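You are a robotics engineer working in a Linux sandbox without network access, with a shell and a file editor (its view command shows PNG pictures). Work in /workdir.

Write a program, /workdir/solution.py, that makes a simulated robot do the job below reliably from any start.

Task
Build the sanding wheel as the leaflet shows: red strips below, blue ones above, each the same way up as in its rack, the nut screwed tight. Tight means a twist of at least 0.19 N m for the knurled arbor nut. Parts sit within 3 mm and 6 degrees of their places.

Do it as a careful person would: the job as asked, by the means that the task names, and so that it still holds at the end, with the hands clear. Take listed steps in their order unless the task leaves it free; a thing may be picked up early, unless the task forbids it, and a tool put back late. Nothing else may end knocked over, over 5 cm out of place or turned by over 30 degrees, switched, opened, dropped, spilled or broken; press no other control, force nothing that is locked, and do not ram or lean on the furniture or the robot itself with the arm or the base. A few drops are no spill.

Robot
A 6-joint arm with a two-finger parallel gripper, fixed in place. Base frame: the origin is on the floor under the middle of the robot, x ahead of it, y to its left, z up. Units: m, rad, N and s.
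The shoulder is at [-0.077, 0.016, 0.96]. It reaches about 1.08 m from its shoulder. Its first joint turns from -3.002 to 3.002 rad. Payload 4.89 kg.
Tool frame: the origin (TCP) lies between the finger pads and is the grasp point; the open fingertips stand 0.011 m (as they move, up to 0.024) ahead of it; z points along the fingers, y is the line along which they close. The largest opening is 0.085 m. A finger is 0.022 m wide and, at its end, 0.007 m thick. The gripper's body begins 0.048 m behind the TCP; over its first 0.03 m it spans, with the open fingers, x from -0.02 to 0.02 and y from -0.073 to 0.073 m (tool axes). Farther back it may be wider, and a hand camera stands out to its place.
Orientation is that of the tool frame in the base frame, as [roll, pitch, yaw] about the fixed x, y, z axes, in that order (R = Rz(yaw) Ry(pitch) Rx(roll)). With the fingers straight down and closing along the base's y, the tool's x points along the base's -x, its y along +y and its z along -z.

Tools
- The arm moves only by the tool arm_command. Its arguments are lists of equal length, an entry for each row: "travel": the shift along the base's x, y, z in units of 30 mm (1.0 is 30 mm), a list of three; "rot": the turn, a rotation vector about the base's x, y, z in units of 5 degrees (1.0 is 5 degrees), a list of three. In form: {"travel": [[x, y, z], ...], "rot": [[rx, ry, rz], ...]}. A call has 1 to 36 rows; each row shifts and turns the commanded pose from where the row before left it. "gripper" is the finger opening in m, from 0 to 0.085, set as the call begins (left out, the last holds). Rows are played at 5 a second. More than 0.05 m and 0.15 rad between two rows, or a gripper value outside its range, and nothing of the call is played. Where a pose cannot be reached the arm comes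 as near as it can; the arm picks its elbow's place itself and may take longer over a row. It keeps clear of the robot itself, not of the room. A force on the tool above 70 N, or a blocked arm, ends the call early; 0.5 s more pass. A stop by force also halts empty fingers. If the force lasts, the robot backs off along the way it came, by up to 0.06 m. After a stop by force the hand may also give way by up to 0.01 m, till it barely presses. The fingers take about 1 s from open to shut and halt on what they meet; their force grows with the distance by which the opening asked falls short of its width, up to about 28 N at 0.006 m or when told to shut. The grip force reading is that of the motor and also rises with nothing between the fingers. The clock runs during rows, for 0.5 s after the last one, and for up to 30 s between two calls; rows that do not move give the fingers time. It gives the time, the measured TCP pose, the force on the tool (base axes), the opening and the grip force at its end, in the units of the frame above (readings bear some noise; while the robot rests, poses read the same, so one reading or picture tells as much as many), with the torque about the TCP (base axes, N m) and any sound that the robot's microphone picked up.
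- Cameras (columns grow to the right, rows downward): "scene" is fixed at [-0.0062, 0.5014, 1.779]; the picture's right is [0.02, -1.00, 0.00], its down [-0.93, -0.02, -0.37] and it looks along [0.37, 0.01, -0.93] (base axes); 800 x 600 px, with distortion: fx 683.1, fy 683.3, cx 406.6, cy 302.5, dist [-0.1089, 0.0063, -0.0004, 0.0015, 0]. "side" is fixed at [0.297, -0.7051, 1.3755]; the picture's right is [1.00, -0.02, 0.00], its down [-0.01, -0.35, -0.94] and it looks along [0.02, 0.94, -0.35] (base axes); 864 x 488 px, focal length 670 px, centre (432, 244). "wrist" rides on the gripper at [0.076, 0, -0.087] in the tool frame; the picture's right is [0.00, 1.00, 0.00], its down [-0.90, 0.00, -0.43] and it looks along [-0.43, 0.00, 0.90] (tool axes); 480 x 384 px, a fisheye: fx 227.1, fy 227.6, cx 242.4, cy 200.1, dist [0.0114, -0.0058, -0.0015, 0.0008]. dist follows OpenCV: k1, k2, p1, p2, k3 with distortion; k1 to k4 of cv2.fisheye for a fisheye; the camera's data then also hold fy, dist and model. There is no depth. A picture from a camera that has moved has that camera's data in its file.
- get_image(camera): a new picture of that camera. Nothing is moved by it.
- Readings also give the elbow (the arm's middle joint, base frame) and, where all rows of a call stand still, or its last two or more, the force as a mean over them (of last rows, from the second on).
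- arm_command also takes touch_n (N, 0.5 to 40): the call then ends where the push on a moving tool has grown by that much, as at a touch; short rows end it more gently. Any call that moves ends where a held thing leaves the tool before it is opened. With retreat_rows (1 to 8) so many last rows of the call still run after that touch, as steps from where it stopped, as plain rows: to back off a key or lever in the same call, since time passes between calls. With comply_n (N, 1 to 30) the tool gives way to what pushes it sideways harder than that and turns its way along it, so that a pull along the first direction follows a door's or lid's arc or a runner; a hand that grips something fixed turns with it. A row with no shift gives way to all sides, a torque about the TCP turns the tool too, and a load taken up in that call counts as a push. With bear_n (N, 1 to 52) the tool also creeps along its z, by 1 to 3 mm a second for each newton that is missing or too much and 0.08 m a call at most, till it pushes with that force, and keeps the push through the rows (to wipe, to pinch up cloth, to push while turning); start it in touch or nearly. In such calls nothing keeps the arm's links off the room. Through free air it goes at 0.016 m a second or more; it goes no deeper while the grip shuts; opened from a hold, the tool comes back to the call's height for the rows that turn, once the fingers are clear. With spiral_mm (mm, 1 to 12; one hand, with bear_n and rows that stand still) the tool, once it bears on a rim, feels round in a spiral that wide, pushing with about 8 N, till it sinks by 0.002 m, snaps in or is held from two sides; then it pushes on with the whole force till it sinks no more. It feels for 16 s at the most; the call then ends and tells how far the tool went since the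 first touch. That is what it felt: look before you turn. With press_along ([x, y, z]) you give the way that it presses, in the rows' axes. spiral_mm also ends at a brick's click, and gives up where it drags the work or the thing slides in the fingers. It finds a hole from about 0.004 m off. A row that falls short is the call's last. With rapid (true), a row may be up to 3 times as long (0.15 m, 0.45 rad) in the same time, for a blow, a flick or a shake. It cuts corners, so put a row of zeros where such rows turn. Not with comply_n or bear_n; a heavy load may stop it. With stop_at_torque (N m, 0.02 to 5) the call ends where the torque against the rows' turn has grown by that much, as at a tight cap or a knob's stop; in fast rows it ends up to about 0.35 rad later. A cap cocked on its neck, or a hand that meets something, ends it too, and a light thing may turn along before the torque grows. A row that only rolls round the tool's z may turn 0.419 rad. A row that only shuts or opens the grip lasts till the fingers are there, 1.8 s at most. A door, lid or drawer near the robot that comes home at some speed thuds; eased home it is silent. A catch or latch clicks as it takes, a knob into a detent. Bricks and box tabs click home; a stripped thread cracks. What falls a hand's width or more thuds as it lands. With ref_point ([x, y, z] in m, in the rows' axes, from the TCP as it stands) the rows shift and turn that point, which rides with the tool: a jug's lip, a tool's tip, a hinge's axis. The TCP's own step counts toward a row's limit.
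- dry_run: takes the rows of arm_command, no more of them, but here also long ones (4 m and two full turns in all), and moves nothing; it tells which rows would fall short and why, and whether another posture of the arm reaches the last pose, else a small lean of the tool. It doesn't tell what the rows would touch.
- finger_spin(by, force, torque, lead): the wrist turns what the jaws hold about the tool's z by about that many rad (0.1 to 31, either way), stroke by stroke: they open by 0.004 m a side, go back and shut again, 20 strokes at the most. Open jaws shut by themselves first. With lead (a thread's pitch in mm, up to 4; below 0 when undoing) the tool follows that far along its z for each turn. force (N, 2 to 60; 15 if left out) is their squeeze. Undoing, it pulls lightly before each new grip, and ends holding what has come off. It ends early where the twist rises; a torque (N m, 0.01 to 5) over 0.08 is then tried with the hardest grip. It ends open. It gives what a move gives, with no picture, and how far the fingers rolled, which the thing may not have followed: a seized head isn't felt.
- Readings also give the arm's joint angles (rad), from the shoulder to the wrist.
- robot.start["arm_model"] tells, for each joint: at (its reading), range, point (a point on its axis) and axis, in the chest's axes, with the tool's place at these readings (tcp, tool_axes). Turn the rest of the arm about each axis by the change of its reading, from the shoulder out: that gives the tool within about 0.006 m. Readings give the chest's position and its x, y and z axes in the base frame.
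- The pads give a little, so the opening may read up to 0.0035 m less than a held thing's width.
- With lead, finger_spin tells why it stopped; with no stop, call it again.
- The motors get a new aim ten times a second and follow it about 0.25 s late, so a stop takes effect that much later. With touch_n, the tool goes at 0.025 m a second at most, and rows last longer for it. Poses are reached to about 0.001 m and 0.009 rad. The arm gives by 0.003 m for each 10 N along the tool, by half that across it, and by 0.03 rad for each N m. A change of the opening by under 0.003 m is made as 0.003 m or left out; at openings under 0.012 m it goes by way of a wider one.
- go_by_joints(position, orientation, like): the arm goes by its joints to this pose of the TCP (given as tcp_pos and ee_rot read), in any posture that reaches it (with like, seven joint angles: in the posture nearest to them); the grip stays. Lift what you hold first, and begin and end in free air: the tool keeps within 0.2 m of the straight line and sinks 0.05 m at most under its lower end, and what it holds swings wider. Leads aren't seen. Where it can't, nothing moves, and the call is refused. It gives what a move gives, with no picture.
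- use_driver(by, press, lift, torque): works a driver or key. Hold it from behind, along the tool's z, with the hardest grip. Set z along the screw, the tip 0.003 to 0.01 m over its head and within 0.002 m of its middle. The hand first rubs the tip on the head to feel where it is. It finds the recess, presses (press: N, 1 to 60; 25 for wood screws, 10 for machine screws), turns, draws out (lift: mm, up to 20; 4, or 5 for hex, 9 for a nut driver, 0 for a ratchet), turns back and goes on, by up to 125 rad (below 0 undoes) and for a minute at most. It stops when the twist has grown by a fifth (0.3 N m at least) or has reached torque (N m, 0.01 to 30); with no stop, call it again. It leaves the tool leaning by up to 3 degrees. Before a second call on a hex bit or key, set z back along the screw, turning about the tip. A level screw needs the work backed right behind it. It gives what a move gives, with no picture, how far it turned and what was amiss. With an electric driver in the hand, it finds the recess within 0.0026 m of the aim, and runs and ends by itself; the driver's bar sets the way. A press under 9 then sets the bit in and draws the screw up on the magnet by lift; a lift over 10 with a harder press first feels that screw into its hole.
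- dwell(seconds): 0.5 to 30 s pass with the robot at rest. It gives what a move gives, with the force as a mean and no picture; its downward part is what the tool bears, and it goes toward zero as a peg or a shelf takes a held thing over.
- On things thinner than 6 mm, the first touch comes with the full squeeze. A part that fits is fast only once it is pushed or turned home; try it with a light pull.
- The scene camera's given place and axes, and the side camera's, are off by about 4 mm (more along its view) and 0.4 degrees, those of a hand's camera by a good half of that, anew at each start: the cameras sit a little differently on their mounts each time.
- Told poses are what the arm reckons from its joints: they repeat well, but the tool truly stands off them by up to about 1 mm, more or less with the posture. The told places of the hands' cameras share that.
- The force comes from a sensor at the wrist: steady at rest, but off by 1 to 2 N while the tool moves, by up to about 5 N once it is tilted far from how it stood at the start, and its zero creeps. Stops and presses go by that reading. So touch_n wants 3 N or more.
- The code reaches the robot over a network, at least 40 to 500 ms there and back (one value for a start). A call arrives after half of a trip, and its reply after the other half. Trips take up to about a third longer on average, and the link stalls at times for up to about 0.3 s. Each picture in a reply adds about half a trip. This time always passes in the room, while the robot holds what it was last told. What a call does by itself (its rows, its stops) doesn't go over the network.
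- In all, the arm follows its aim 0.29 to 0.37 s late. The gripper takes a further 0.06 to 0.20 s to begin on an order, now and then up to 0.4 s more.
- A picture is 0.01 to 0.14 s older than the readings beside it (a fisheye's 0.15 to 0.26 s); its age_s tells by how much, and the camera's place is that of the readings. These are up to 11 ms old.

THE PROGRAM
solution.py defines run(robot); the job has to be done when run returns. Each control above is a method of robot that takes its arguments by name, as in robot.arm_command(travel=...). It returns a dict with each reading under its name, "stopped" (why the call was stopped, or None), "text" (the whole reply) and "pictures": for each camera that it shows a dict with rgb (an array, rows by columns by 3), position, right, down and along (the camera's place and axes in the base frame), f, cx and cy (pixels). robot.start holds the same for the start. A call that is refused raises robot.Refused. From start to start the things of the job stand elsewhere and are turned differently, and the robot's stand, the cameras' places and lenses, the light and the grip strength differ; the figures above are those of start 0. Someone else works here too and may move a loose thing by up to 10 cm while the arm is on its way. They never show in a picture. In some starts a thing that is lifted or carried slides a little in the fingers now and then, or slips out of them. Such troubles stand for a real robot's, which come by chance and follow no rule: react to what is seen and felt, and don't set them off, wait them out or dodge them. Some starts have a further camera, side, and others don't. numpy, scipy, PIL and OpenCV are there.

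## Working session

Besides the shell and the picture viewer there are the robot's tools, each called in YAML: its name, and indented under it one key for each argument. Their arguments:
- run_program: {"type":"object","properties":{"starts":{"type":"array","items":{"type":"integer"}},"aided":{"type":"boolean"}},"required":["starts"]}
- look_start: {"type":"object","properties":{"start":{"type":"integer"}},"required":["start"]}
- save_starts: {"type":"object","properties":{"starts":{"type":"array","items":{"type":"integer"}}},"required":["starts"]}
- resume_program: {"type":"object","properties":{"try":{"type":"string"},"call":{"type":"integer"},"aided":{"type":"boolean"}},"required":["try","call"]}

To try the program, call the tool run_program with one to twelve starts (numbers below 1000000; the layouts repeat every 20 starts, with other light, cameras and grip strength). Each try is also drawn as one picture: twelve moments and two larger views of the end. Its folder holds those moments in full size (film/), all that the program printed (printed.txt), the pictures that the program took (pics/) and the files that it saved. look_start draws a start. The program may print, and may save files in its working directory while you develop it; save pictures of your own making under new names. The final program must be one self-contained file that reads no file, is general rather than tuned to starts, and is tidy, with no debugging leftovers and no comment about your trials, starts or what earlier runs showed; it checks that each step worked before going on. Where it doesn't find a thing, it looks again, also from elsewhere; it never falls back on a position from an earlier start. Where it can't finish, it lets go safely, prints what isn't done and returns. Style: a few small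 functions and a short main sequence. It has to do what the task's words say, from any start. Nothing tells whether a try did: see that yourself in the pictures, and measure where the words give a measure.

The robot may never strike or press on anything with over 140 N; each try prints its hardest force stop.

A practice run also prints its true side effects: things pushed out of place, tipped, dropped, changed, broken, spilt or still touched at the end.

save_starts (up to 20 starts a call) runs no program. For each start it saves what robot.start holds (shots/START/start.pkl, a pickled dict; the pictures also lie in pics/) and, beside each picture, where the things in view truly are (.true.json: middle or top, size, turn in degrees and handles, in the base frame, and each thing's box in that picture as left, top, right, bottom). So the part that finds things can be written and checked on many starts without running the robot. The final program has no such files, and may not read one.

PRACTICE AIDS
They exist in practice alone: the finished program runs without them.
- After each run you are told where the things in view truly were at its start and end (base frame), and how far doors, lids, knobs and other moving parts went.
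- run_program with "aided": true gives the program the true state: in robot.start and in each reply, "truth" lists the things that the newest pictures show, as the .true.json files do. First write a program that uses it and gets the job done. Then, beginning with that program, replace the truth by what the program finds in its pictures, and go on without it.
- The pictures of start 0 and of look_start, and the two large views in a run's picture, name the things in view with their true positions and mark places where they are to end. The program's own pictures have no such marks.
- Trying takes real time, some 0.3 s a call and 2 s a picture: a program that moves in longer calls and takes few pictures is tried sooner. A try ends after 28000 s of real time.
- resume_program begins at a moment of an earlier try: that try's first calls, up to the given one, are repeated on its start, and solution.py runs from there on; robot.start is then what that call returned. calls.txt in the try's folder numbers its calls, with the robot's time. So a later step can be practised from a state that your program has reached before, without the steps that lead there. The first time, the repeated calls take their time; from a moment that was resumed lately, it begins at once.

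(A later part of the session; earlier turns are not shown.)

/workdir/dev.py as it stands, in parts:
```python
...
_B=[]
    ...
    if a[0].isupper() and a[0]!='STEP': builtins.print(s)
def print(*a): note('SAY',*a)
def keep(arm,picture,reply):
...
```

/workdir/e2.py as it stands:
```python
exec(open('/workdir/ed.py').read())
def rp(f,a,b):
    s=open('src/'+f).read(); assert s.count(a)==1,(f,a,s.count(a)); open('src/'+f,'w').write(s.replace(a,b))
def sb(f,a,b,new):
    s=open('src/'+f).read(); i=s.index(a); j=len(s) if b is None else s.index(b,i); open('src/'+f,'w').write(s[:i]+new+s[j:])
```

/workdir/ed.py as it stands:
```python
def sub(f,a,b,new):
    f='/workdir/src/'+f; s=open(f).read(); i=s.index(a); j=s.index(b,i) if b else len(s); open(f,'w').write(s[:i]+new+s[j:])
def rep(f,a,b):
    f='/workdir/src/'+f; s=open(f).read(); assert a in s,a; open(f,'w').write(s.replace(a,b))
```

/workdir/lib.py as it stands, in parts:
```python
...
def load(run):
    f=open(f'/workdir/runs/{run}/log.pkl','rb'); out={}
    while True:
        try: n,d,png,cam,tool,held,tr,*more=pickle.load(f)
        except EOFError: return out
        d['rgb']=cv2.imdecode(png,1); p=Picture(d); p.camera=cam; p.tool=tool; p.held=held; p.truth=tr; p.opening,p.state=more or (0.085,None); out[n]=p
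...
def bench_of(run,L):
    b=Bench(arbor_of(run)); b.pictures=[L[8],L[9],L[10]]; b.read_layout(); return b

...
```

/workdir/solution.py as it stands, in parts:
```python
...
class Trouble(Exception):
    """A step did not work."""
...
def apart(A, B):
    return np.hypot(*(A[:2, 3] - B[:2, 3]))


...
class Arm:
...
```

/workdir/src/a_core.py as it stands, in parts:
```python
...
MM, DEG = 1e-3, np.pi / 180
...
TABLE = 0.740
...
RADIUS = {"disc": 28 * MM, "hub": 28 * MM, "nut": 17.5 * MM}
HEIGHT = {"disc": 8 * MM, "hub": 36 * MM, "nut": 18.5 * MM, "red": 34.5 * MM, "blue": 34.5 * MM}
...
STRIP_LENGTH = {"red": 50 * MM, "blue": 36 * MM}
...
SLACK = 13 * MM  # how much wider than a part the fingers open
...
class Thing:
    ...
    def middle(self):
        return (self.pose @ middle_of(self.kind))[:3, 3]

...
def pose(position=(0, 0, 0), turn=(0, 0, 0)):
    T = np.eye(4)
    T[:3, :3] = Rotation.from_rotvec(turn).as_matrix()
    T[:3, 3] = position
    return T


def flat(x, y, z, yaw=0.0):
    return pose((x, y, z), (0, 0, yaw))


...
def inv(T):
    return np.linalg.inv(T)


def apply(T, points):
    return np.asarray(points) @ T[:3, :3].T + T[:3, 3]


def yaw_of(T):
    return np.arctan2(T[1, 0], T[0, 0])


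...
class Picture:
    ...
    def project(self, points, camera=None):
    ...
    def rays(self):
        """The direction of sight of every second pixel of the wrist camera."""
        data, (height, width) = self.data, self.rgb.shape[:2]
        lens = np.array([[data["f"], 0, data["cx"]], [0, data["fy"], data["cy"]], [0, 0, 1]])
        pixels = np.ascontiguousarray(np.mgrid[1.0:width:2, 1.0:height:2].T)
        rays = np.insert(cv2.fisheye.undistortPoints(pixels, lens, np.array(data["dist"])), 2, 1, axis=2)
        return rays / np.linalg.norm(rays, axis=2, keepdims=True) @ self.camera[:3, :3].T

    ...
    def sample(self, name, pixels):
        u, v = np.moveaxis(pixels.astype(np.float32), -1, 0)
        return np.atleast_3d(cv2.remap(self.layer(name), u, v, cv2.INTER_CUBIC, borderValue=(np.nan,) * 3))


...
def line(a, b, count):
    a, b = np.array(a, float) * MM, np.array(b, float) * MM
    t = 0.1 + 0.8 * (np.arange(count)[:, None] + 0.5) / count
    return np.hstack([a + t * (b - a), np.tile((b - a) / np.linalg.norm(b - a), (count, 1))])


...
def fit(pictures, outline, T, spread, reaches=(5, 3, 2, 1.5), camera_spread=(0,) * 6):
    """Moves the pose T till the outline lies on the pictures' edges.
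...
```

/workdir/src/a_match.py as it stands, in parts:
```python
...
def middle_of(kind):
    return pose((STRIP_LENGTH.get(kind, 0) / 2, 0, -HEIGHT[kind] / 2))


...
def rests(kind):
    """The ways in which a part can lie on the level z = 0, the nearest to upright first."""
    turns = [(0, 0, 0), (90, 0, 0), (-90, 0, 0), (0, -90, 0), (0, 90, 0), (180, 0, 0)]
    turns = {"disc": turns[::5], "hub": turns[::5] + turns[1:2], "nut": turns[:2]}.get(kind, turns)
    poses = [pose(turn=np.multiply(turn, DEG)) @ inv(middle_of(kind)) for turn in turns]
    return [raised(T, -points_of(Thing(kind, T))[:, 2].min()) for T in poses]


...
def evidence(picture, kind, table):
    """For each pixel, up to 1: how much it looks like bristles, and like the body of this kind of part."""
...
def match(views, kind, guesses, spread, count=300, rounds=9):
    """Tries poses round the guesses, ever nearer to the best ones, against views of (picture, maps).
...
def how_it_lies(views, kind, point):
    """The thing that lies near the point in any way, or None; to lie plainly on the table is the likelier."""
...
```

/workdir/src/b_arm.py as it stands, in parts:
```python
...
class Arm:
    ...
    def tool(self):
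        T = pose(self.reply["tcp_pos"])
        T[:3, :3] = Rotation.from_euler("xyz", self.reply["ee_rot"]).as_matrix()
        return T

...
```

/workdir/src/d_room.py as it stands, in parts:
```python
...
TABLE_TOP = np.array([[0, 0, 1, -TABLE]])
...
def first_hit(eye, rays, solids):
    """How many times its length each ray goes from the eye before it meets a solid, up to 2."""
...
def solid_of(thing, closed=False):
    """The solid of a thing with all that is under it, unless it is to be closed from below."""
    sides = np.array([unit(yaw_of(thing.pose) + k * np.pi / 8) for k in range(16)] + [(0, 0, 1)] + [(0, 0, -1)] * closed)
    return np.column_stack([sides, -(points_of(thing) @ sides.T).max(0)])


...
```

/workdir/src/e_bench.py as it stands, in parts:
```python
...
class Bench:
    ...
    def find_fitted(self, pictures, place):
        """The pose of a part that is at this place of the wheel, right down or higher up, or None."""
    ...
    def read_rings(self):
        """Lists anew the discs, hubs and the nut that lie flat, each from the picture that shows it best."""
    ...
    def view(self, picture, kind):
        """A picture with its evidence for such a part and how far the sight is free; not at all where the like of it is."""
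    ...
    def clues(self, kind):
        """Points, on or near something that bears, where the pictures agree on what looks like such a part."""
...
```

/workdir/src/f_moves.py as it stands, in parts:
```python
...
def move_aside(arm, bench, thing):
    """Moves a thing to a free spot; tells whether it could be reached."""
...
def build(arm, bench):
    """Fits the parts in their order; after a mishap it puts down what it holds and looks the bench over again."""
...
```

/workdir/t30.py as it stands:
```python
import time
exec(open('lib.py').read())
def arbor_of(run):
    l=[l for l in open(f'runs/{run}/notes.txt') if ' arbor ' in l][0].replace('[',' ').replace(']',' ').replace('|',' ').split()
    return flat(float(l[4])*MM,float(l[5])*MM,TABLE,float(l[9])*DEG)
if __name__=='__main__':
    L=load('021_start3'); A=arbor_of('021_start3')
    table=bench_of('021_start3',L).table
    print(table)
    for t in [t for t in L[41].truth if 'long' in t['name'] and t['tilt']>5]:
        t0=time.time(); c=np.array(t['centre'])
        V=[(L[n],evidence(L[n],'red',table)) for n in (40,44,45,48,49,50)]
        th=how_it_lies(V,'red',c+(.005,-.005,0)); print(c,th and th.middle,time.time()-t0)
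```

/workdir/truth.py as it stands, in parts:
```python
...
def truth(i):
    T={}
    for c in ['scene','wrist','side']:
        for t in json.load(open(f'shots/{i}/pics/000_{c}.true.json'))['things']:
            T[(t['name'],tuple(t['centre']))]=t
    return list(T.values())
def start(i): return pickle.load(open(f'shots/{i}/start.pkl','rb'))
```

```bash
cd /workdir; cat > t36.py <<'EOF'
exec(open('/workdir/lib.py').read())
def state(run,L,n,built,drop=None):
    b=bench_of(run,L); b.built=built; tr=L[n].truth
    mids=np.array([t['middle'] for t in tr if 'middle' in t])
    b.loose=[t for t in b.loose if np.linalg.norm(mids-t.middle,axis=1).min()<0.008 and not (drop is not None and np.linalg.norm(apply(inv(b.arbor),t.middle)[:2]-drop)<0.02)]
    return b
def near_truth(b,L,n,point):
    t=min((t for t in L[n].truth if 'middle' in t),key=lambda t:np.linalg.norm(t['middle']-point)); return {k:t[k] for k in t if k in('middle','size','turn','turned','name')}
if __name__=='__main__':
    run='025_start15'; L=load(run); print(L[96].truth[5])
    b=state(run,L,92,13,(0.205,0.04)); b.pictures=[L[k] for k in range(88,93)]; b.read_rings()
    t=time.time(); c=list(b.clues('blue')); print(time.time()-t)
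    t=time.time(); V=[b.view(L[k],'blue') for k in range(93,97)]; print(time.time()-t)
    th=how_it_lies(V,'blue',c[0]); print(time.time()-t, th and th.middle, near_truth(b,L,96,c[0]))
    im=np.hstack([np.where(m[...,2:]>0,p.rgb*(0.4+m[...,2:]*2),0).clip(0,255) for p,m in V[:3]])
    run='025_start14'; L=load(run); b=state(run,L,103,16); b.pictures=[L[k] for k in range(98,104)]; b.read_rings(); c=list(b.clues('disc'))
    print(b.find_fitted(b.pictures,b.places[16]))
    V=[b.view(p,'disc') for p in b.pictures]
    th=how_it_lies(V,'disc',c[0]); print(th and th.middle, near_truth(b,L,103,c[0]))
    im=np.vstack([im,np.hstack([np.where(m[...,2:]>0,p.rgb,0).clip(0,255) for p,m in V[:3]])])
    cv2.imwrite('v/a.png',im[...,::-1])
EOF
python3 t36.py
```

```text
{'name': 'long sanding strip', 'centre': [0.457, 0.614, 0.835], 'size': [0.05, 0.008, 0.035], 'yaw': 74.0, 'tilt': 2, 'foot_top_z': [0.817, 0.853]}Traceback (most recent call last):
  File "/workdir/t36.py", line 11, in <module>
    b=state(run,L,92,13,(0.205,0.04)); b.pictures=[L[k] for k in range(88,93)]; b.read_rings()
  File "/workdir/t36.py", line 5, in state
    b.loose=[t for t in b.loose if np.linalg.norm(mids-t.middle,axis=1).min()<0.008 and not (drop is not None and np.linalg.norm(apply(inv(b.arbor),t.middle)[:2]-drop)<0.02)]
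                                                  ~~~~^~~~~~~~~
ValueError: operands could not be broadcast together with shapes (0,) (3,) 
```

View /workdir/v/a.png

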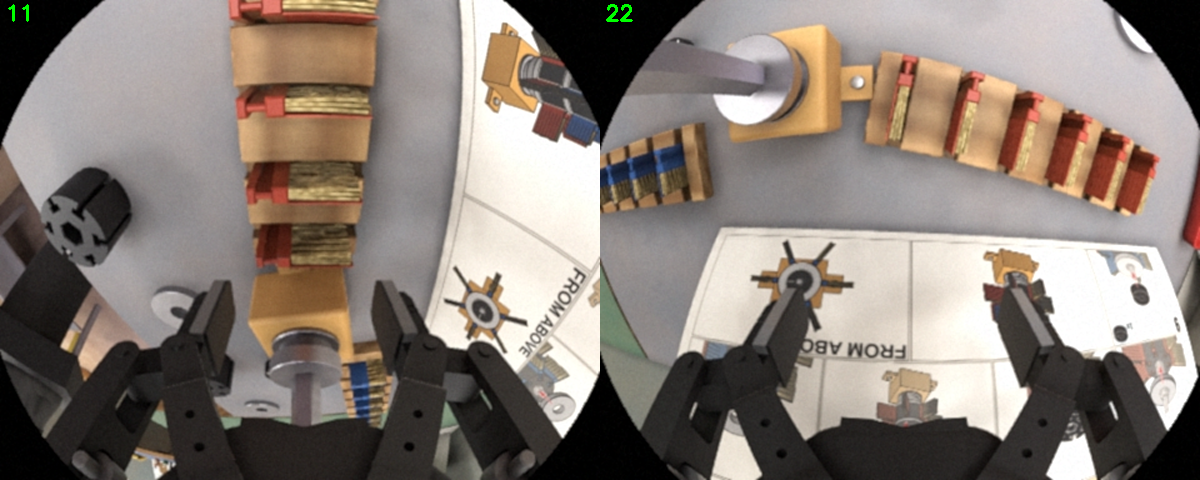

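```bash
cd /workdir; sed -i "s/t\['middle'\]/t['centre']/g; s/'middle' in t/'centre' in t/g; s/in('middle','size','turn','turned','name')/in('centre','yaw','tilt')/; s/; print(L\[96\].truth\[5\])//" t36.py; python3 t36.py
```

```text
ring disc 1.738 [231.7 -133.3 8.0 | 0.0 0.0 0.0]
ring nut 1.625 [58.8 -137.8 18.5 | 0.0 0.0 0.0]
clue blue 0.182 [280.0, 32.0, 25.0]
clue blue 0.179 [202.0, 32.0, 25.0]
clue blue 0.103 [-8.0, 20.0, 155.0]
clue blue 0.094 [244.0, 26.0, 65.0]
1.2908909320831299
0.43509888648986816
lies blue 0.471 [657.6 393.1 778.8 | -3.2 -0.1 40.8] [21, 22, -5, 15, -5, 3, 0, 16, 4, 17, 14, 14]
6.364640951156616 [0.67185588 0.40415131 0.76156548] {'centre': [0.644, 0.431, 0.763], 'yaw': 45.0, 'tilt': 1}
ring nut 1.617 [273.0 -142.3 18.5 | 0.0 0.0 0.0]
clue disc 0.442 [-68.0, -70.0, 15.0]
clue disc 0.373 [-62.0, -58.0, 65.0]
clue disc 0.265 [-62.0, -46.0, 115.0]
clue disc 0.118 [-50.0, -46.0, 165.0]
on arbor disc -0.594 -0.594 [-0.1 -0.4 -1.7 | 0.0 0.0 0.0]
None
lies disc 0.726 [384.8 542.4 765.6 | -5.8 -2.5 44.5] [3, 31, 3, 31]
[0.38518492 0.54218941 0.76159662] {'centre': [0.385, 0.542, 0.759], 'yaw': 80.0, 'tilt': 0}[ WARN:0@21.832] global loadsave.cpp:1063 imwrite_ Unsupported depth image for selected encoder is fallbacked to CV_8U.
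```

View /workdir/v/a.png

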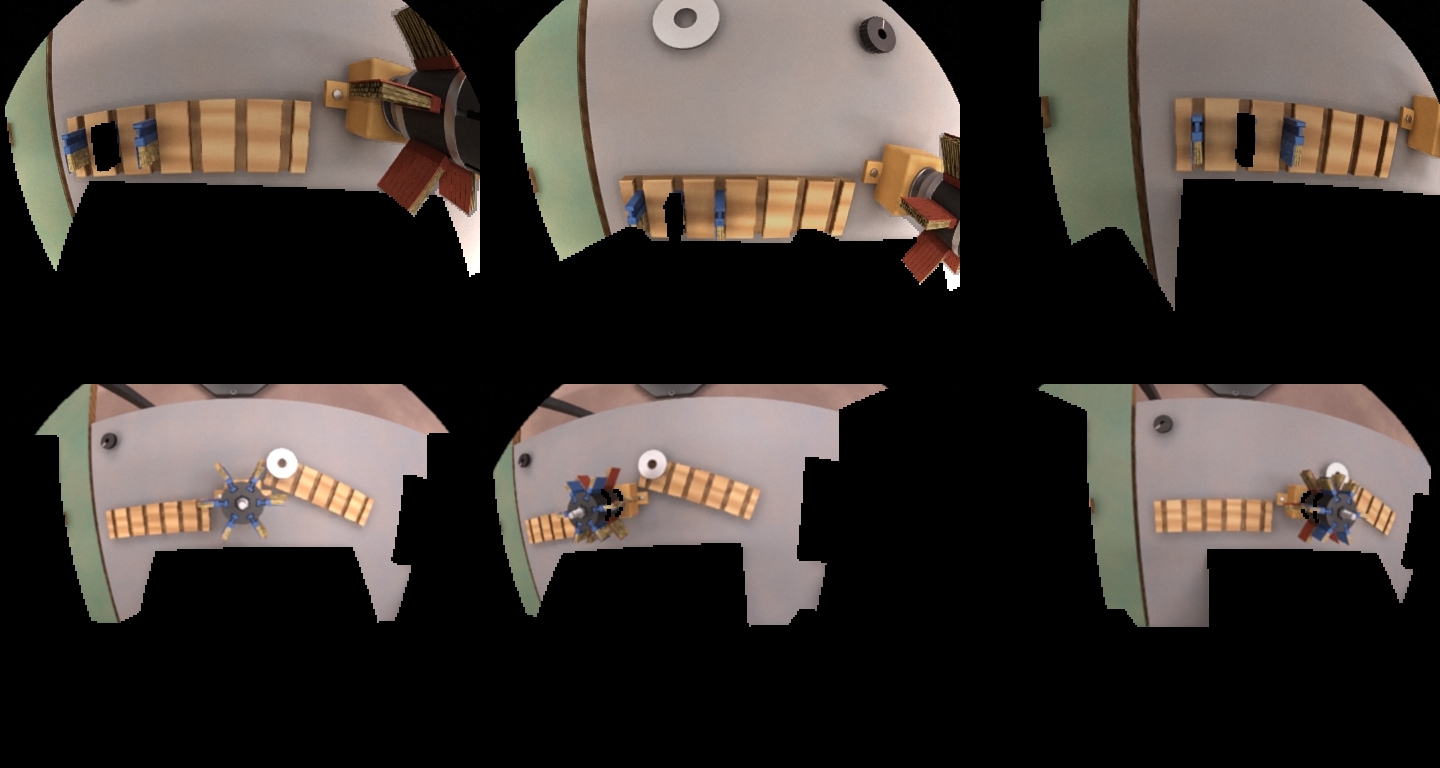

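```bash
cd /workdir; cat > t37.py <<'EOF'
exec(open('/workdir/lib.py').read())
rows=[]
for run,kind,items in (('025_start15','blue',((93,(110,95,100)),(95,(220,95,100)),(105,(190,90,100)))),('025_start12','red',((11,(180,130,130)),(22,(280,40,130)),(20,(200,70,130))))):
    L=load(run); b=bench_of(run,L); print(b.table)
    for f in (lambda p:p.rgb, lambda p:(evidence(p,kind,b.table)[...,[1,0,0]]*(1,1,0)+.6)/1.6*255):
        rows.append(np.hstack([cv2.resize(np.float32(f(L[n]))[y:y+int(s*.6),x:x+s],(450,270),interpolation=cv2.INTER_NEAREST) for n,(x,y,s) in items]))
cv2.imwrite('v/a.png',np.uint8(np.vstack(rows)[...,::-1].clip(0,255)))
EOF
python3 t37.py
```

```text
[185.5278  169.06754 160.4837 ]
[196.94763 190.33649 191.26062]
```

View /workdir/v/a.png

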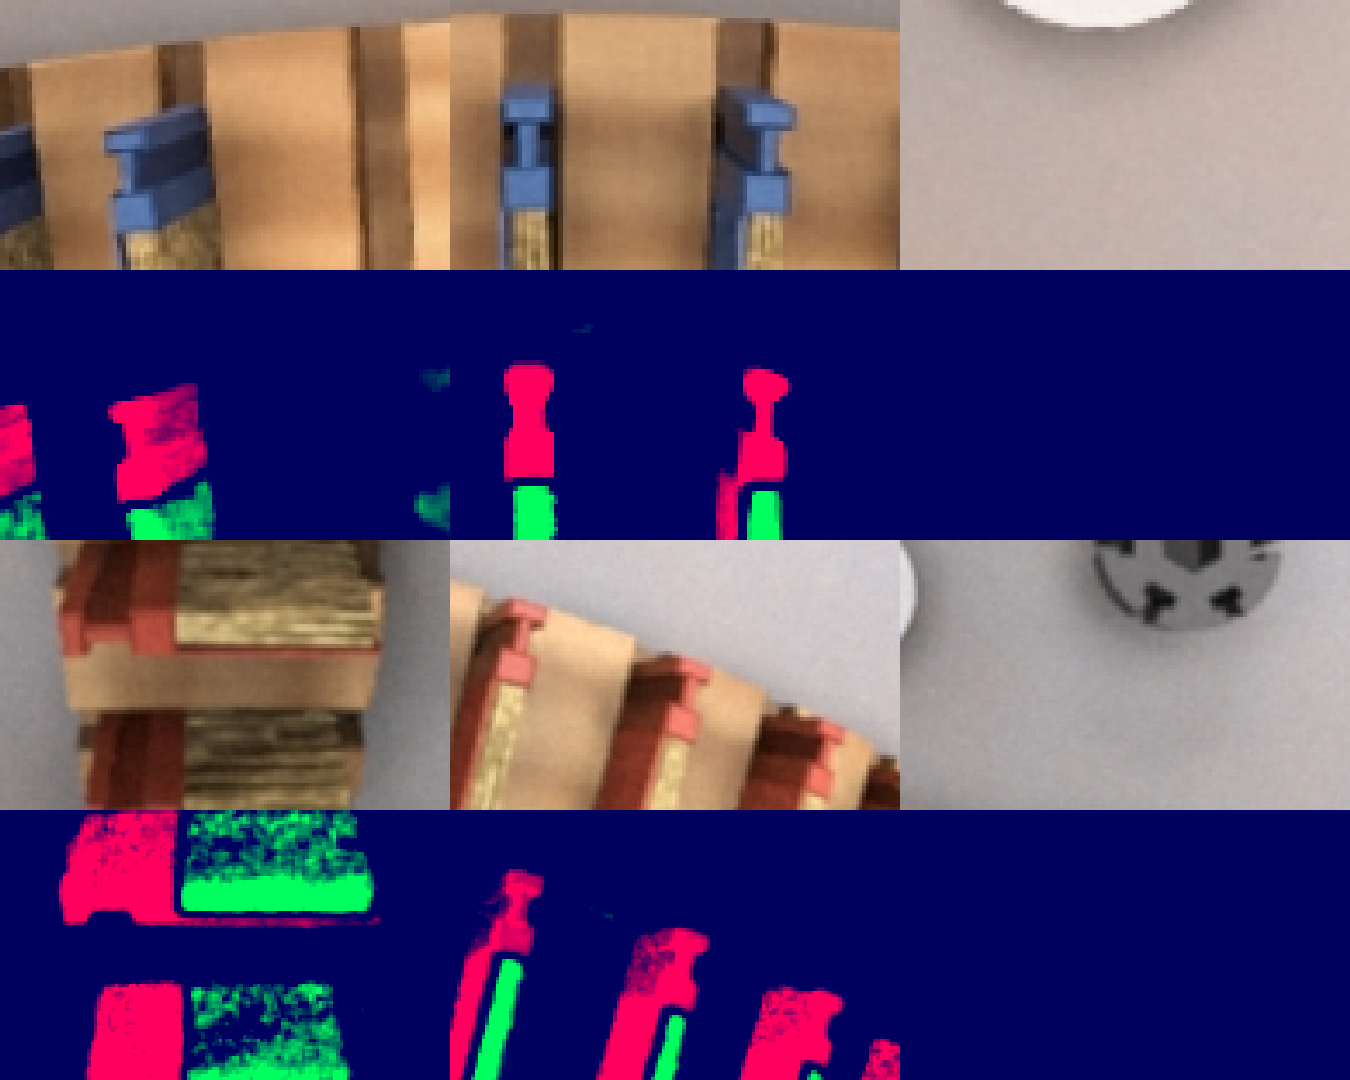

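```bash
cd /workdir; cat > t38.py <<'EOF'
exec(open('/workdir/lib.py').read())
import os
KIND={'long sanding strip':'red','short sanding strip':'blue','flange disc':'disc','slotted hub':'hub'}
def things_of(tr):
    return [Thing(KIND[t['name']],flat(*t['centre'],t['yaw']*DEG)@inv(middle_of(KIND[t['name']]))) for t in tr if t['name'] in KIND and t['tilt']<=3]
if __name__=='__main__':
  rng=np.random.default_rng(0); D=collections.defaultdict(list)
  for ri,run in enumerate(sorted(os.path.basename(d) for d in glob.glob('runs/02[45]_*') if 'start16' not in d)):
    L=load(run); b=bench_of(run,L)
    for n in [n for n in L if n>10 and not L[n].held and L[n].truth and L[n].tool[2,3]<1.02][::3][:14]:
        p=L[n]; th=things_of(p.truth); eye=p.camera[:3,3]; rays=p.rays()
        f=np.log(cv2.GaussianBlur(p.rgb,(0,0),0.8)/b.table+0.05)[::2,::2]
        groups={'table':[TABLE_TOP],'rack':b.fixed[5:],'block':b.fixed[:2],'metal':b.fixed[2:5],'beyond':b.beyond}
        for k in HEIGHT: groups[k]=[solid_of(t,True) for t in th if t.kind==k]
        names=list(groups); d=np.array([first_hit(eye,rays,groups[k]) for k in names]); lab=d.argmin(0); dist=d.min(0); P=eye+rays*dist[...,None]
        ok=(dist<0.3)&(np.arange(192)[:,None]<105)&(rays@p.camera[:3,2]>np.cos(52*DEG))
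        A=apply(inv(b.arbor),P); ok&=(A[...,1]>-0.17)&(A[...,0]<0.25)
        for i,k in enumerate(names):
            m=ndimage.binary_erosion(lab==i,iterations=1 if k in STRIP_LENGTH else 3)&ok
            if k in STRIP_LENGTH:
                for t in th:
                    if t.kind==k:
                        q=apply(inv(t.pose),P)/MM; on=m&(abs(q[...,1])<4.5)&(q[...,0]>-1)&(q[...,0]<51)&(q[...,2]<.5)&(q[...,2]>-35)
                        D[k]+=[np.c_[f[on&((q[...,0]<15)|(q[...,1]<-3.8))]]]; D['bristle']+=[f[on&(q[...,0]>22)&(q[...,1]>-.5)]]
            elif k!='beyond' and m.any(): v=f[m]; D[k].append(v[rng.integers(len(v),size=min(len(v),300))])
  pickle.dump({k:np.vstack(v) for k,v in D.items()},open('cols.pkl','wb'))
EOF
time python3 t38.py; cat > t39.py <<'EOF'
import pickle,numpy as np,cv2
D=pickle.load(open('cols.pkl','rb')); C={'table':(128,128,128),'rack':(255,140,0),'block':(255,255,0),'red':(255,0,0),'blue':(60,60,255),'bristle':(0,200,0),'disc':(255,255,255),'hub':(160,0,160),'metal':(0,255,255)}
ims=[]; rng=np.random.default_rng(0)
for lo,hi in ((-3,-1.4),(-1.4,-.9),(-.9,-.3),(-.3,1)):
    im=np.zeros((600,600,3),np.uint8); pts=[]
    for x in np.arange(-.6,1.4,.2): cv2.line(im,(int(200+x*300),0),(int(200+x*300),600),(90,90,90) if abs(x)<.01 else (40,40,40)); cv2.line(im,(0,int(400-x*300)),(600,int(400-x*300)),(90,90,90) if abs(x)<.01 else (40,40,40))
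    for k,c in C.items():
        v=D[k]; v=v[rng.integers(len(v),size=5000)]; v=v[(v[:,1]>lo)&(v[:,1]<=hi)]; pts+=[(int(200+(r-g)*300),int(400-(g-b)*300),c) for r,g,b in v]
    for i in rng.permutation(len(pts)): x,y,c=pts[i]; cv2.circle(im,(x,y),1,c,-1)
    ims.append(im)
print({k:len(v) for k,v in D.items()})
for k in ('disc','hub','table','metal'): print(k,np.percentile(D[k][:,1],[1,5,25,50,75,95,99]).round(2))
cv2.imwrite('v/a.png',np.vstack([np.hstack(ims[:2]),np.hstack(ims[2:])])[...,::-1])
EOF
python3 t39.py
```

```text
{'table': 47889, 'block': 15964, 'metal': 17364, 'disc': 14563, 'hub': 26395, 'red': 29005, 'bristle': 20600, 'blue': 11349, 'rack': 38508}
disc [-0.93 -0.53 -0.01  0.32  0.41  0.46  0.5 ]
hub [-2.39 -1.91 -1.24 -0.78 -0.53 -0.32 -0.11]
table [-0.56 -0.3  -0.11 -0.    0.09  0.23  0.31]
metal [-1.16 -0.95 -0.57 -0.26  0.08  0.42  0.48]
real	1m9.609s
user	1m27.597s
sys	0m1.135s
```

View /workdir/v/a.png

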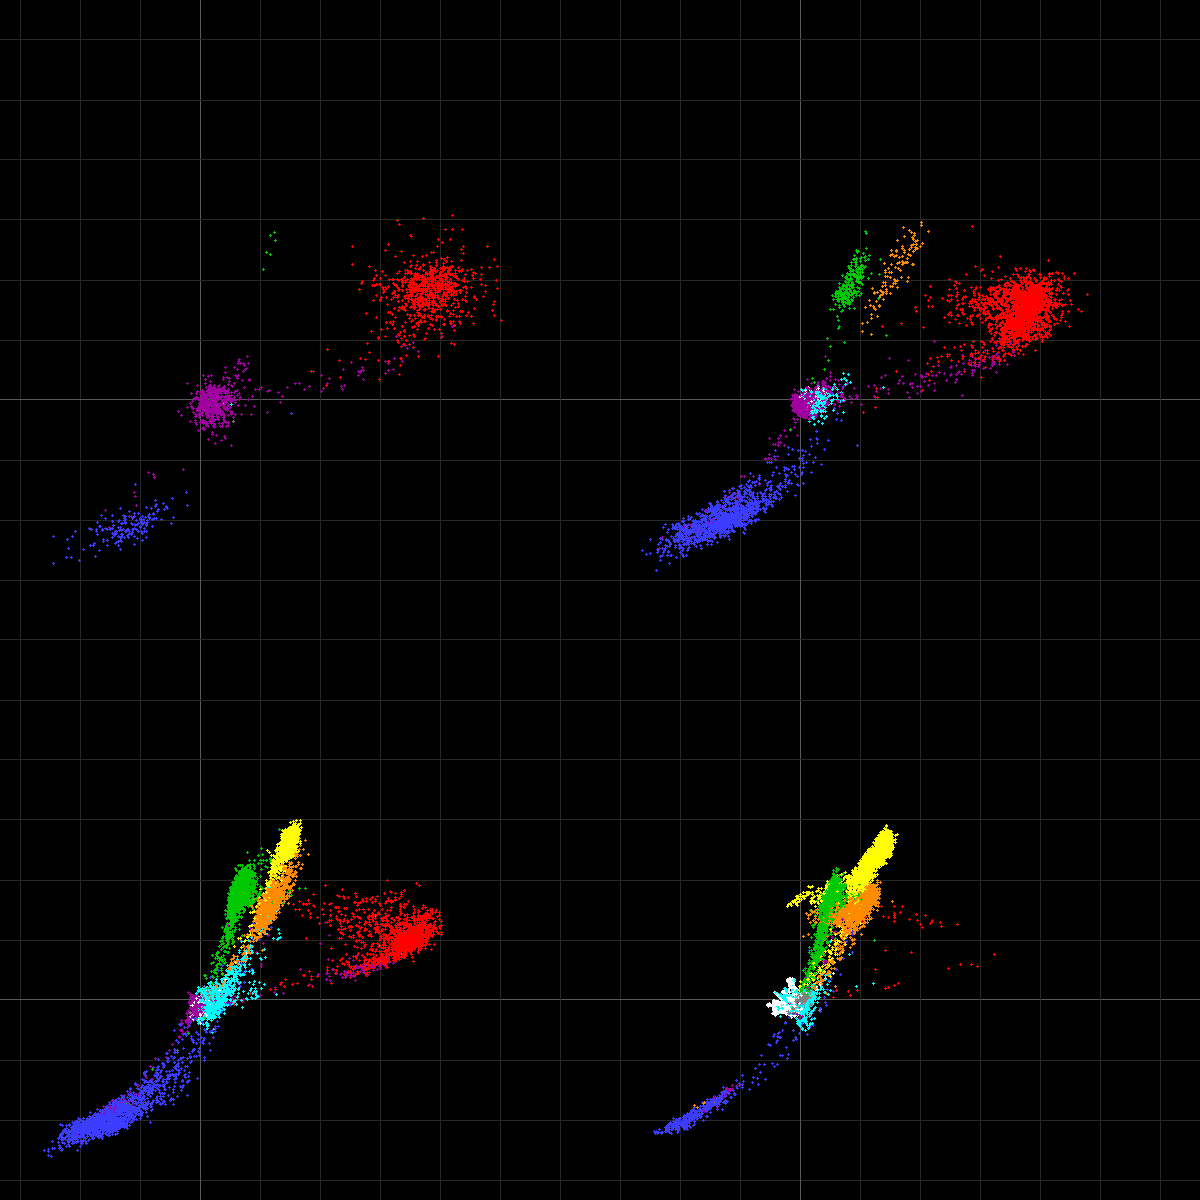

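```bash
cd /workdir; cat > e3.py <<'EOF'
exec(open('/workdir/e2.py').read())
sb('a_match.py','    r, g, b = np.moveaxis(np.log(','def agreement','''    r, g, b = np.moveaxis(np.log(cv2.GaussianBlur(picture.rgb, (0, 0), 0.7) / table + 0.05), -1, 0)
    redder, yellower = r - g, g - b
    bristles = np.min([yellower - 0.15, 0.43 * yellower - 0.065 * g - redder, redder + 0.05, 0.25 - g], axis=0) / 0.035
    if kind in RADIUS:
        body = np.minimum(g / 0.08 - 2.5 if kind == "disc" else -g / 0.15 - 2.3, 3 - np.hypot(redder, yellower) / 0.06)
    else:
        body = (redder - 0.4 * yellower - 0.3 if kind == "red" else -yellower - 0.15) / 0.08
    return np.clip(np.dstack([bristles, body]), -0.7, 1).astype(np.float32)


''')
EOF
python3 e3.py; cat > t40.py <<'EOF'
exec(open('/workdir/t36.py').read().split("if __name__")[0])
def case(run,ns,kind,built,xy,z=0.02):
    L=load(run); b=state(run,L,ns[-1],built,xy); pt=apply(b.arbor,(*xy,z))
    th=how_it_lies([b.view(L[k],kind) for k in ns],kind,pt); print('   ',run,th and th.middle.round(4), near_truth(b,L,ns[-1],pt))
case('025_start15',range(93,97),'blue',13,(0.202,0.032))
case('025_start15',range(104,108),'blue',13,(0.226,-0.01))
case('025_start12',range(19,23),'red',0,(-0.074,0.002))
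case('024_start1',range(38,42),'red',4,(-0.158,0.032))
case('024_start1',range(104,108),'blue',15,(0.178,0.044))
# fitted checks over whole runs
for run in ('025_start20','024_start1','025_start16'):
    L=load(run); b=bench_of(run,L); b.loose=[]; step=0; out=[]
    for l in open(f'runs/{run}/notes.txt'):
        w=l.split()
        if w[2]=='STEP': step=int(w[3])
        if w[2:4] in (['in','slot'],['on','arbor']) and L[int(w[1][1:])].tool[2,3]<1.05:
            p=L[int(w[1][1:])]; b.built=step; k=b.places[step].kind; p.opening=min(0.085,(0.008 if k not in RADIUS else 2*RADIUS[k])+SLACK)
            note=lambda *a: out.append('%s %.2f z%.0f'%(k[0],a[1] if a[0]=='in slot' else a[2],a[-1][2,3]/MM)+('' if a[0]=='in slot' else '/%.2f'%a[3]))
            b.find_fitted([p],b.places[step])
    print(run,'; '.join(out))
EOF
python3 t40.py
```

```text
lies blue 0.751 [603.8 446.2 780.3 | 0.5 1.0 43.5] [38, 39, -5, 37, -5, 11, 8, 25, 18, 21, 23, 22]
    025_start15 [0.6165 0.4585 0.7627] {'centre': [0.617, 0.458, 0.763], 'yaw': 45.0, 'tilt': 1}
lies blue 0.943 [618.9 417.1 761.8 | -88.5 25.9 -108.7] [45, 140, 71, 72, 124, 141, 11, 131, 63, 143, 46, 142]
    025_start15 [0.5975 0.4074 0.7535] {'centre': [0.598, 0.407, 0.752], 'yaw': -109.0, 'tilt': 90}
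lies red 0.812 [312.8 549.2 782.1 | -0.3 3.3 34.2] [44, 47, -7, 43, -7, 4, 12, 17, 7, 31, 25, 25]
    025_start12 [0.3326 0.5626 0.7635] {'centre': [0.333, 0.563, 0.763], 'yaw': 34.0, 'tilt': 0}
lies red 0.768 [451.5 593.7 781.4 | -1.6 3.5 43.5] [49, 52, -7, 26, -7, 13, 10, 25, 12, 46, 27, 27]
    024_start1 [0.4692 0.6098 0.7626] {'centre': [0.471, 0.61, 0.763], 'yaw': 43.0, 'tilt': 0}
lies blue 0.947 [718.0 389.5 768.1 | -78.5 17.7 -76.3] [31, 121, -5, 55, -5, 121, 2, 115, 52, 121, 27, 114]
    024_start1 [0.7054 0.3698 0.7594] {'centre': [0.582, 0.437, 0.835], 'yaw': -45.0, 'tilt': 2}
025_start20 d 0.72 z-2/0.72; h 0.13 z-2/0.13; r 0.68 z8; r 0.85 z-2; r 0.76 z5; r 0.65 z8; r 0.81 z3; r 0.64 z2; d 0.78 z-1/0.97; h 0.35 z-2/0.35; b 0.72 z-0; b 0.73 z-1; b 0.77 z2; b 0.76 z2; b 0.76 z4; b 0.75 z1; d 0.98 z-2/1.00; n 0.93 z8/0.93; n 0.90 z7/0.93; n 0.92 z4/0.95; n 0.76 z-0/0.92; n 0.76 z-1/0.87
024_start1 d 0.73 z-0/0.82; h 0.28 z-1/0.28; r 0.78 z-2; r 0.82 z-2; r 0.72 z5; r 0.65 z6; r 0.78 z-2; r 0.74 z2; d 0.89 z-0/0.96; h 0.35 z-1/0.35; b 0.76 z0; b 0.74 z1; b 0.78 z3; b 0.76 z1; b 0.78 z5; b 0.75 z1; d 1.00 z-1/1.00; n 0.88 z8/0.88; n 0.91 z8/0.91; n 0.92 z5/0.96; n 0.86 z2/0.94; n 0.89 z0/0.89
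025_start16 d 0.73 z-1/0.80; h 0.45 z-0/0.45; r -0.68 z-8; r 0.75 z-2
```

```bash
cd /workdir; grep "on arbor hub" runs/025_start20/notes.txt; cat > t41.py <<'EOF'
exec(open('/workdir/t36.py').read().split("if __name__")[0])
rows=[]
def crop(b,p,kind,pt,s):
    x,y=np.int32(p.project(pt)-s/2); x=max(x,0); y=max(y,0); m=b.view(p,kind)[1]
    e=(m[...,[1,0,0]]*(1,1,0)+.7)/1.7*255*(m[...,2:]>0)
    return np.vstack([cv2.resize(np.float32(i)[y:y+s,x:x+s],(300,300),interpolation=cv2.INTER_CUBIC) for i in (p.rgb,e)])
run='024_start1'; L=load(run); b=state(run,L,107,15)
ims=[crop(b,L[k],'blue',np.array([.706,.370,.76]),90) for k in range(104,108)]
run='025_start20'; L=load(run); b=bench_of(run,L); b.loose=[]
for l in open(f'runs/{run}/notes.txt'):
    if 'on arbor hub' in l: b.built=1 if len(ims)==4 else 9; ims.append(crop(b,L[int(l.split()[1][1:])],'hub',b.places[b.built].middle,170))
cv2.imwrite('v/a.png',np.uint8(np.hstack(ims)[...,::-1].clip(0,255)))
EOF
python3 t41.py
```

```text
  146 p19 on arbor hub 0.706 [0.1 0.8 -1.8 | 0.0 0.0 0.6]
  461 p59 on arbor hub 0.735 [-0.2 0.7 -1.6 | 0.0 0.0 0.8]
```

View /workdir/v/a.png

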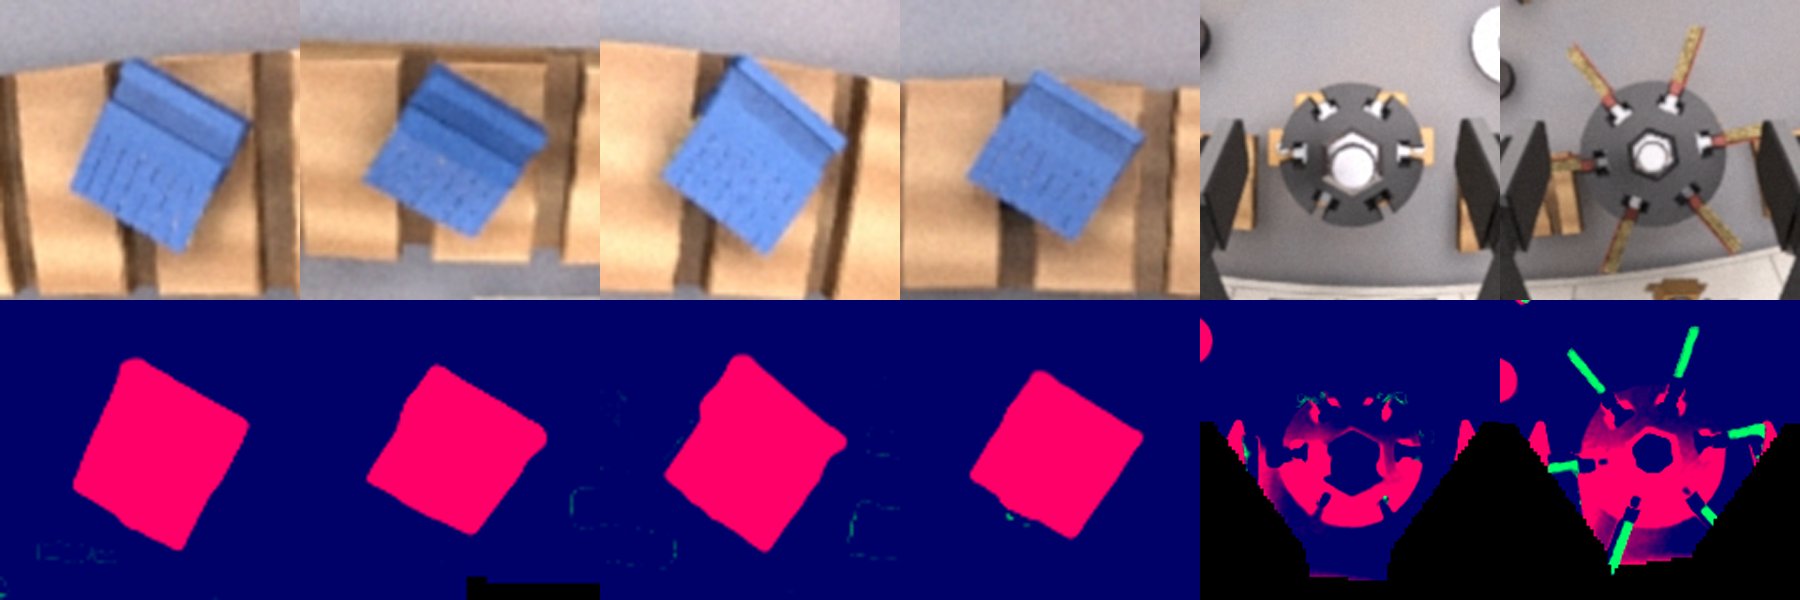

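```bash
cd /workdir; cat > e3.py <<'EOF'
exec(open('/workdir/e2.py').read())
sb('a_match.py','def how_it_lies(',None,'''def neck_shade(picture, T):
    """How much darker than its spine the neck of a strip looks."""
    y = 4 * np.sign(apply(inv(T), picture.camera[:3, 3])[1])
    lines = np.stack([apply(T, line((x, y, -34), (x, y, 0), 12)[:, :3]) for x in (7.5, 14.5)])
    return np.clip(np.nan_to_num(np.diff(picture.sample("log", picture.project(lines)).mean((1, 2)))[0] / 60), -0.2, 0.2)


def how_it_lies(views, kind, point):
    """The thing that lies near the point in any way, or None; to lie plainly on the table is the likelier."""
    fits, yaws, pictures = [], np.arange(0, 360, 30) * DEG, [picture for picture, _ in views]
    for rest in rests(kind):
        for odds, z, spread in ((1.1, TABLE, (10, 10, 0, 0, 0, 15)), (1, max(TABLE, point[2] - 0.01), (9, 9, 9, 20, 20, 15))):
            T, share, score = match(views, kind, [flat(*point[:2], z, yaw) @ rest for yaw in yaws], spread)
            fits.append((odds * score, share, T))
    _, share, T = max(fits, key=lambda entry: entry[0])
    note("fits", T, [round(1e3 * f[0]) for f in fits])  #dbg
    if kind not in RADIUS:
        turned = [T @ middle_of(kind) @ pose(turn=(0, k * np.pi / 2, 0)) @ inv(middle_of(kind)) for k in range(4)]
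        fits = [match(views, kind, [T], (1, 1, 0, 0, 0, 1), rounds=4) for T in turned]
        note("necks", [(round(1e3 * f[2]), round(float(np.mean([neck_shade(p, f[0]) for p in pictures])), 2)) for f in fits])  #dbg
        T, share, _ = max(fits, key=lambda entry: entry[2] * (1 + np.mean([neck_shade(p, entry[0]) for p in pictures])))
    elif T[2, 2] < 0:
        T = T @ pose((0, 0, -HEIGHT[kind]), (np.pi, 0, 0))
    if kind == "disc":
        T, share, _ = fit(pictures, disc_outline, T, (3, 3, 3, 6, 6, 0))
    note("lies", kind, share, T)  #dbg
    if T[2, 2] > np.cos(7 * DEG):
        T = flat(*(T @ middle_of(kind))[:3, 3], yaw_of(T)) @ inv(middle_of(kind))
    return Thing(kind, T) if share > 0.4 else None
''')
rp('e_bench.py','''            seen = min(seen, match(views, kind, [T], np.zeros(6), rounds=1)[1])
''','''            seen *= match(views, kind, [T], np.zeros(6), rounds=1)[1] > -0.15
''')
rp('e_bench.py','T if seen > 0.45 and','T if seen > 0.5 and')
EOF
python3 e3.py; cat t30.py | tail -12;  cat > t40.py <<'EOF'
exec(open('/workdir/t36.py').read().split("if __name__")[0])
def case(run,ns,kind,built,xy,z=0.02):
    L=load(run); b=state(run,L,ns[-1],built,xy); pt=apply(b.arbor,(*xy,z))
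    th=how_it_lies([b.view(L[k],kind) for k in ns],kind,pt); print('   ',run,th and th.middle.round(4), near_truth(b,L,ns[-1],pt))
case('025_start15',range(93,97),'blue',13,(0.202,0.032))
case('025_start15',range(104,108),'blue',13,(0.226,-0.01))
case('024_start1',range(104,108),'blue',15,(0.178,0.044))
EOF
python3 t40.py; grep -h -B1 " lies " runs/025_start11/notes.txt runs/025_start16/notes.txt | cut -c1-120 | head -12
```

```text
exec(open('lib.py').read())
def arbor_of(run):
    l=[l for l in open(f'runs/{run}/notes.txt') if ' arbor ' in l][0].replace('[',' ').replace(']',' ').replace('|',' ').split()
    return flat(float(l[4])*MM,float(l[5])*MM,TABLE,float(l[9])*DEG)
if __name__=='__main__':
    L=load('021_start3'); A=arbor_of('021_start3')
    table=bench_of('021_start3',L).table
    print(table)
    for t in [t for t in L[41].truth if 'long' in t['name'] and t['tilt']>5]:
        t0=time.time(); c=np.array(t['centre'])
        V=[(L[n],evidence(L[n],'red',table)) for n in (40,44,45,48,49,50)]
        th=how_it_lies(V,'red',c+(.005,-.005,0)); print(c,th and th.middle,time.time()-t0)
fits [603.8 446.2 780.3 | 0.5 1.0 43.5] [38, 39, -5, 37, -5, 11, 8, 25, 18, 21, 23, 22]
necks [(39, 0.11), (14, -0.07), (-11, -0.11), (9, 0.03)]
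lies blue 0.751 [603.7 446.2 780.3 | 0.5 1.0 43.3]
    025_start15 [0.6164 0.4585 0.7627] {'centre': [0.617, 0.458, 0.763], 'yaw': 45.0, 'tilt': 1}
fits [618.9 417.1 761.8 | -88.5 25.9 -108.7] [45, 140, 71, 72, 124, 141, 11, 131, 63, 143, 46, 142]
necks [(143, 0.12), (134, -0.04), (127, 0.01), (138, -0.02)]
lies blue 0.946 [618.8 417.5 761.8 | -88.5 25.9 -107.8]
    025_start15 [0.5975 0.4075 0.7535] {'centre': [0.598, 0.407, 0.752], 'yaw': -109.0, 'tilt': 90}
fits [718.0 389.5 768.1 | -78.5 17.7 -76.3] [31, 121, -5, 55, -5, 121, 2, 115, 52, 121, 27, 114]
necks [(121, -0.01), (109, -0.01), (105, -0.0), (114, 0.15)]
lies blue 0.904 [685.2 382.7 761.2 | -72.0 -11.0 11.1]
    024_start1 [0.7067 0.3702 0.7594] {'centre': [0.582, 0.437, 0.835], 'yaw': -45.0, 'tilt': 2}
  370 p58 clue red 3.636 [-74.0, -10.0, 25.0]
  388 p62 lies red 0.725 [361.1 531.5 764.7 | 79.1 1.3 171.9] [37, 104, 92, 113, 19, 76, 13, 98, 26, 101, 36, 96]
--
  268 p34 no way [-254.0 138.0 115.0 | 180.0 0.0 -90.0]
  268 p34 lies red 0.446 [316.6 805.4 783.4 | -0.3 2.6 45.7] [16, 17, 4, 15, 1, 11, 8, 14, 7, 11, 13, 13]
--
  438 p45 clue red 1.279 [-38.0, -148.0, 15.0]
  464 p49 lies red 0.743 [336.7 512.5 744.0 | 90.0 0.0 1.9] [26, 112, 125, 115, 23, 94, 17, 99, 6, 104, 38, 103]
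```

```bash
cd /workdir; cat > e3.py <<'EOF'
exec(open('/workdir/e2.py').read())
rp('a_match.py','''to lie plainly on the table is the likelier''','''to lie level is the likelier''')
rp('a_match.py','''        for odds, z, spread in ((1.1, TABLE, (10, 10, 0, 0, 0, 15)), (1, max(TABLE, point[2] - 0.01), (9, 9, 9, 20, 20, 15))):
            T, share, score = match(views, kind, [flat(*point[:2], z, yaw) @ rest for yaw in yaws], spread)
''','''        for odds, z, spread in ((1.14, TABLE, (10, 10, 0, 0, 0, 15)), (1.07, point[2] - 0.01, (9, 9, 9, 0, 0, 15)),
                                (1, point[2] - 0.01, (9, 9, 9, 20, 20, 15))):
            T, share, score = match(views, kind, [flat(*point[:2], max(z, TABLE), yaw) @ rest for yaw in yaws], spread)
''')
rp('f_moves.py','((-0.075, 0.05), (0, -0.02), (0.075, 0.05), (0, 0.1))','((-0.095, 0.05), (0, -0.03), (0.095, 0.05), (0, 0.1))')
rp('f_moves.py','''    for _ in range(10):
        things = sorted''','''    unmoved = list(bench.loose)
    for _ in range(10):
        things = sorted''')
rp('f_moves.py','''        if not any(move_aside(arm, bench, thing) for thing in sorted(things, key=lambda t: apart(t.pose, wanted.pose))[:3]):
''','''        near = [thing for thing in things if thing in unmoved and apart(thing.pose, wanted.pose) < 0.11]
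        if not any(move_aside(arm, bench, thing) for thing in sorted(near, key=lambda t: apart(t.pose, wanted.pose))):
''')
EOF
python3 e3.py
cat > drop.py <<'EOF'

# ---- practice only: let parts fall to exercise the recovery
_play=Arm.play; _R=[]
def _dropping(self,rows,rest=2,**options):
    rows=np.reshape(rows,(-1,6))
    if not _R: _R.extend([np.random.default_rng(int(abs(self.robot.start['pictures']['scene']['f'])*1e4)+SEED),NDROP])
    if self.held and _R[1]>0 and not options and len(rows)>=2 and _R[0].random()<PDROP.get(self.held.kind,0):
        k=_R[0].integers(len(rows)); _R[1]-=1
        if k: _play(self,rows[:k],rest=0)
        kind=self.held.kind; note('drop',kind,inv(_B[0].arbor)@self.carried); self.held=None
        _play(self,rows[k:k+3],rest=1,gripper=self.width+0.006); _play(self,[],rest=3,gripper=0)
        raise Trouble(f"the {kind} part was dropped")
    return _play(self,rows,rest,**options)
Arm.play=_dropping
EOF
python3 - <<'EOF'
d=open('/workdir/dev.py').read()
d=d.replace("def print(*a): note('SAY',*a)","def print(*a): note('say' if a[0].startswith('Looking') else 'SAY',a[0].replace('Looking again, because','')[:90])")
open('/workdir/dev.py','w').write(d)
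EOF
cat > mkdrop.sh <<'EOF'
#!/bin/bash
# mkdrop.sh seed ndrop p_ring p_strip
cd /workdir; ./build.sh; cat drop.py >> solution.py
echo "SEED,NDROP,PDROP=$1,$2,dict(disc=$3,hub=$3,nut=$3,red=$4,blue=$4)" >> solution.py
EOF
chmod +x mkdrop.sh; ./mkdrop.sh 1 6 0.14 0.09; python3 t40.py | grep -v necks
```

```text
1338 solution.py
fits [603.8 446.1 779.2 | 0.0 0.0 43.8] [39, 42, 39, -5, -5, 37, -5, -5, 11, 8, 9, 25, 19, 18, 21, 24, 24, 22]
lies blue 0.785 [603.8 446.0 779.2 | 0.0 0.0 44.2]
    025_start15 [0.6167 0.4586 0.7619] {'centre': [0.617, 0.458, 0.763], 'yaw': 45.0, 'tilt': 1}
fits [577.4 395.8 751.7 | -90.0 0.0 74.8] [46, 45, 140, 74, 73, 72, 129, 150, 141, 12, 11, 131, 66, 62, 143, 48, 46, 142]
lies blue 0.934 [577.3 395.7 751.7 | -90.0 0.0 75.0]
    025_start15 [0.5986 0.4086 0.7517] {'centre': [0.598, 0.407, 0.752], 'yaw': -109.0, 'tilt': 90}
fits [685.2 383.1 758.7 | -90.0 0.0 13.8] [32, 39, 121, -6, 30, 55, -6, 130, 121, 2, 12, 115, 53, 51, 121, 28, 37, 114]
lies blue 0.951 [685.2 382.9 758.7 | -90.0 0.0 14.1]
    024_start1 [0.7069 0.3706 0.7587] {'centre': [0.582, 0.437, 0.835], 'yaw': -45.0, 'tilt': 2}
```

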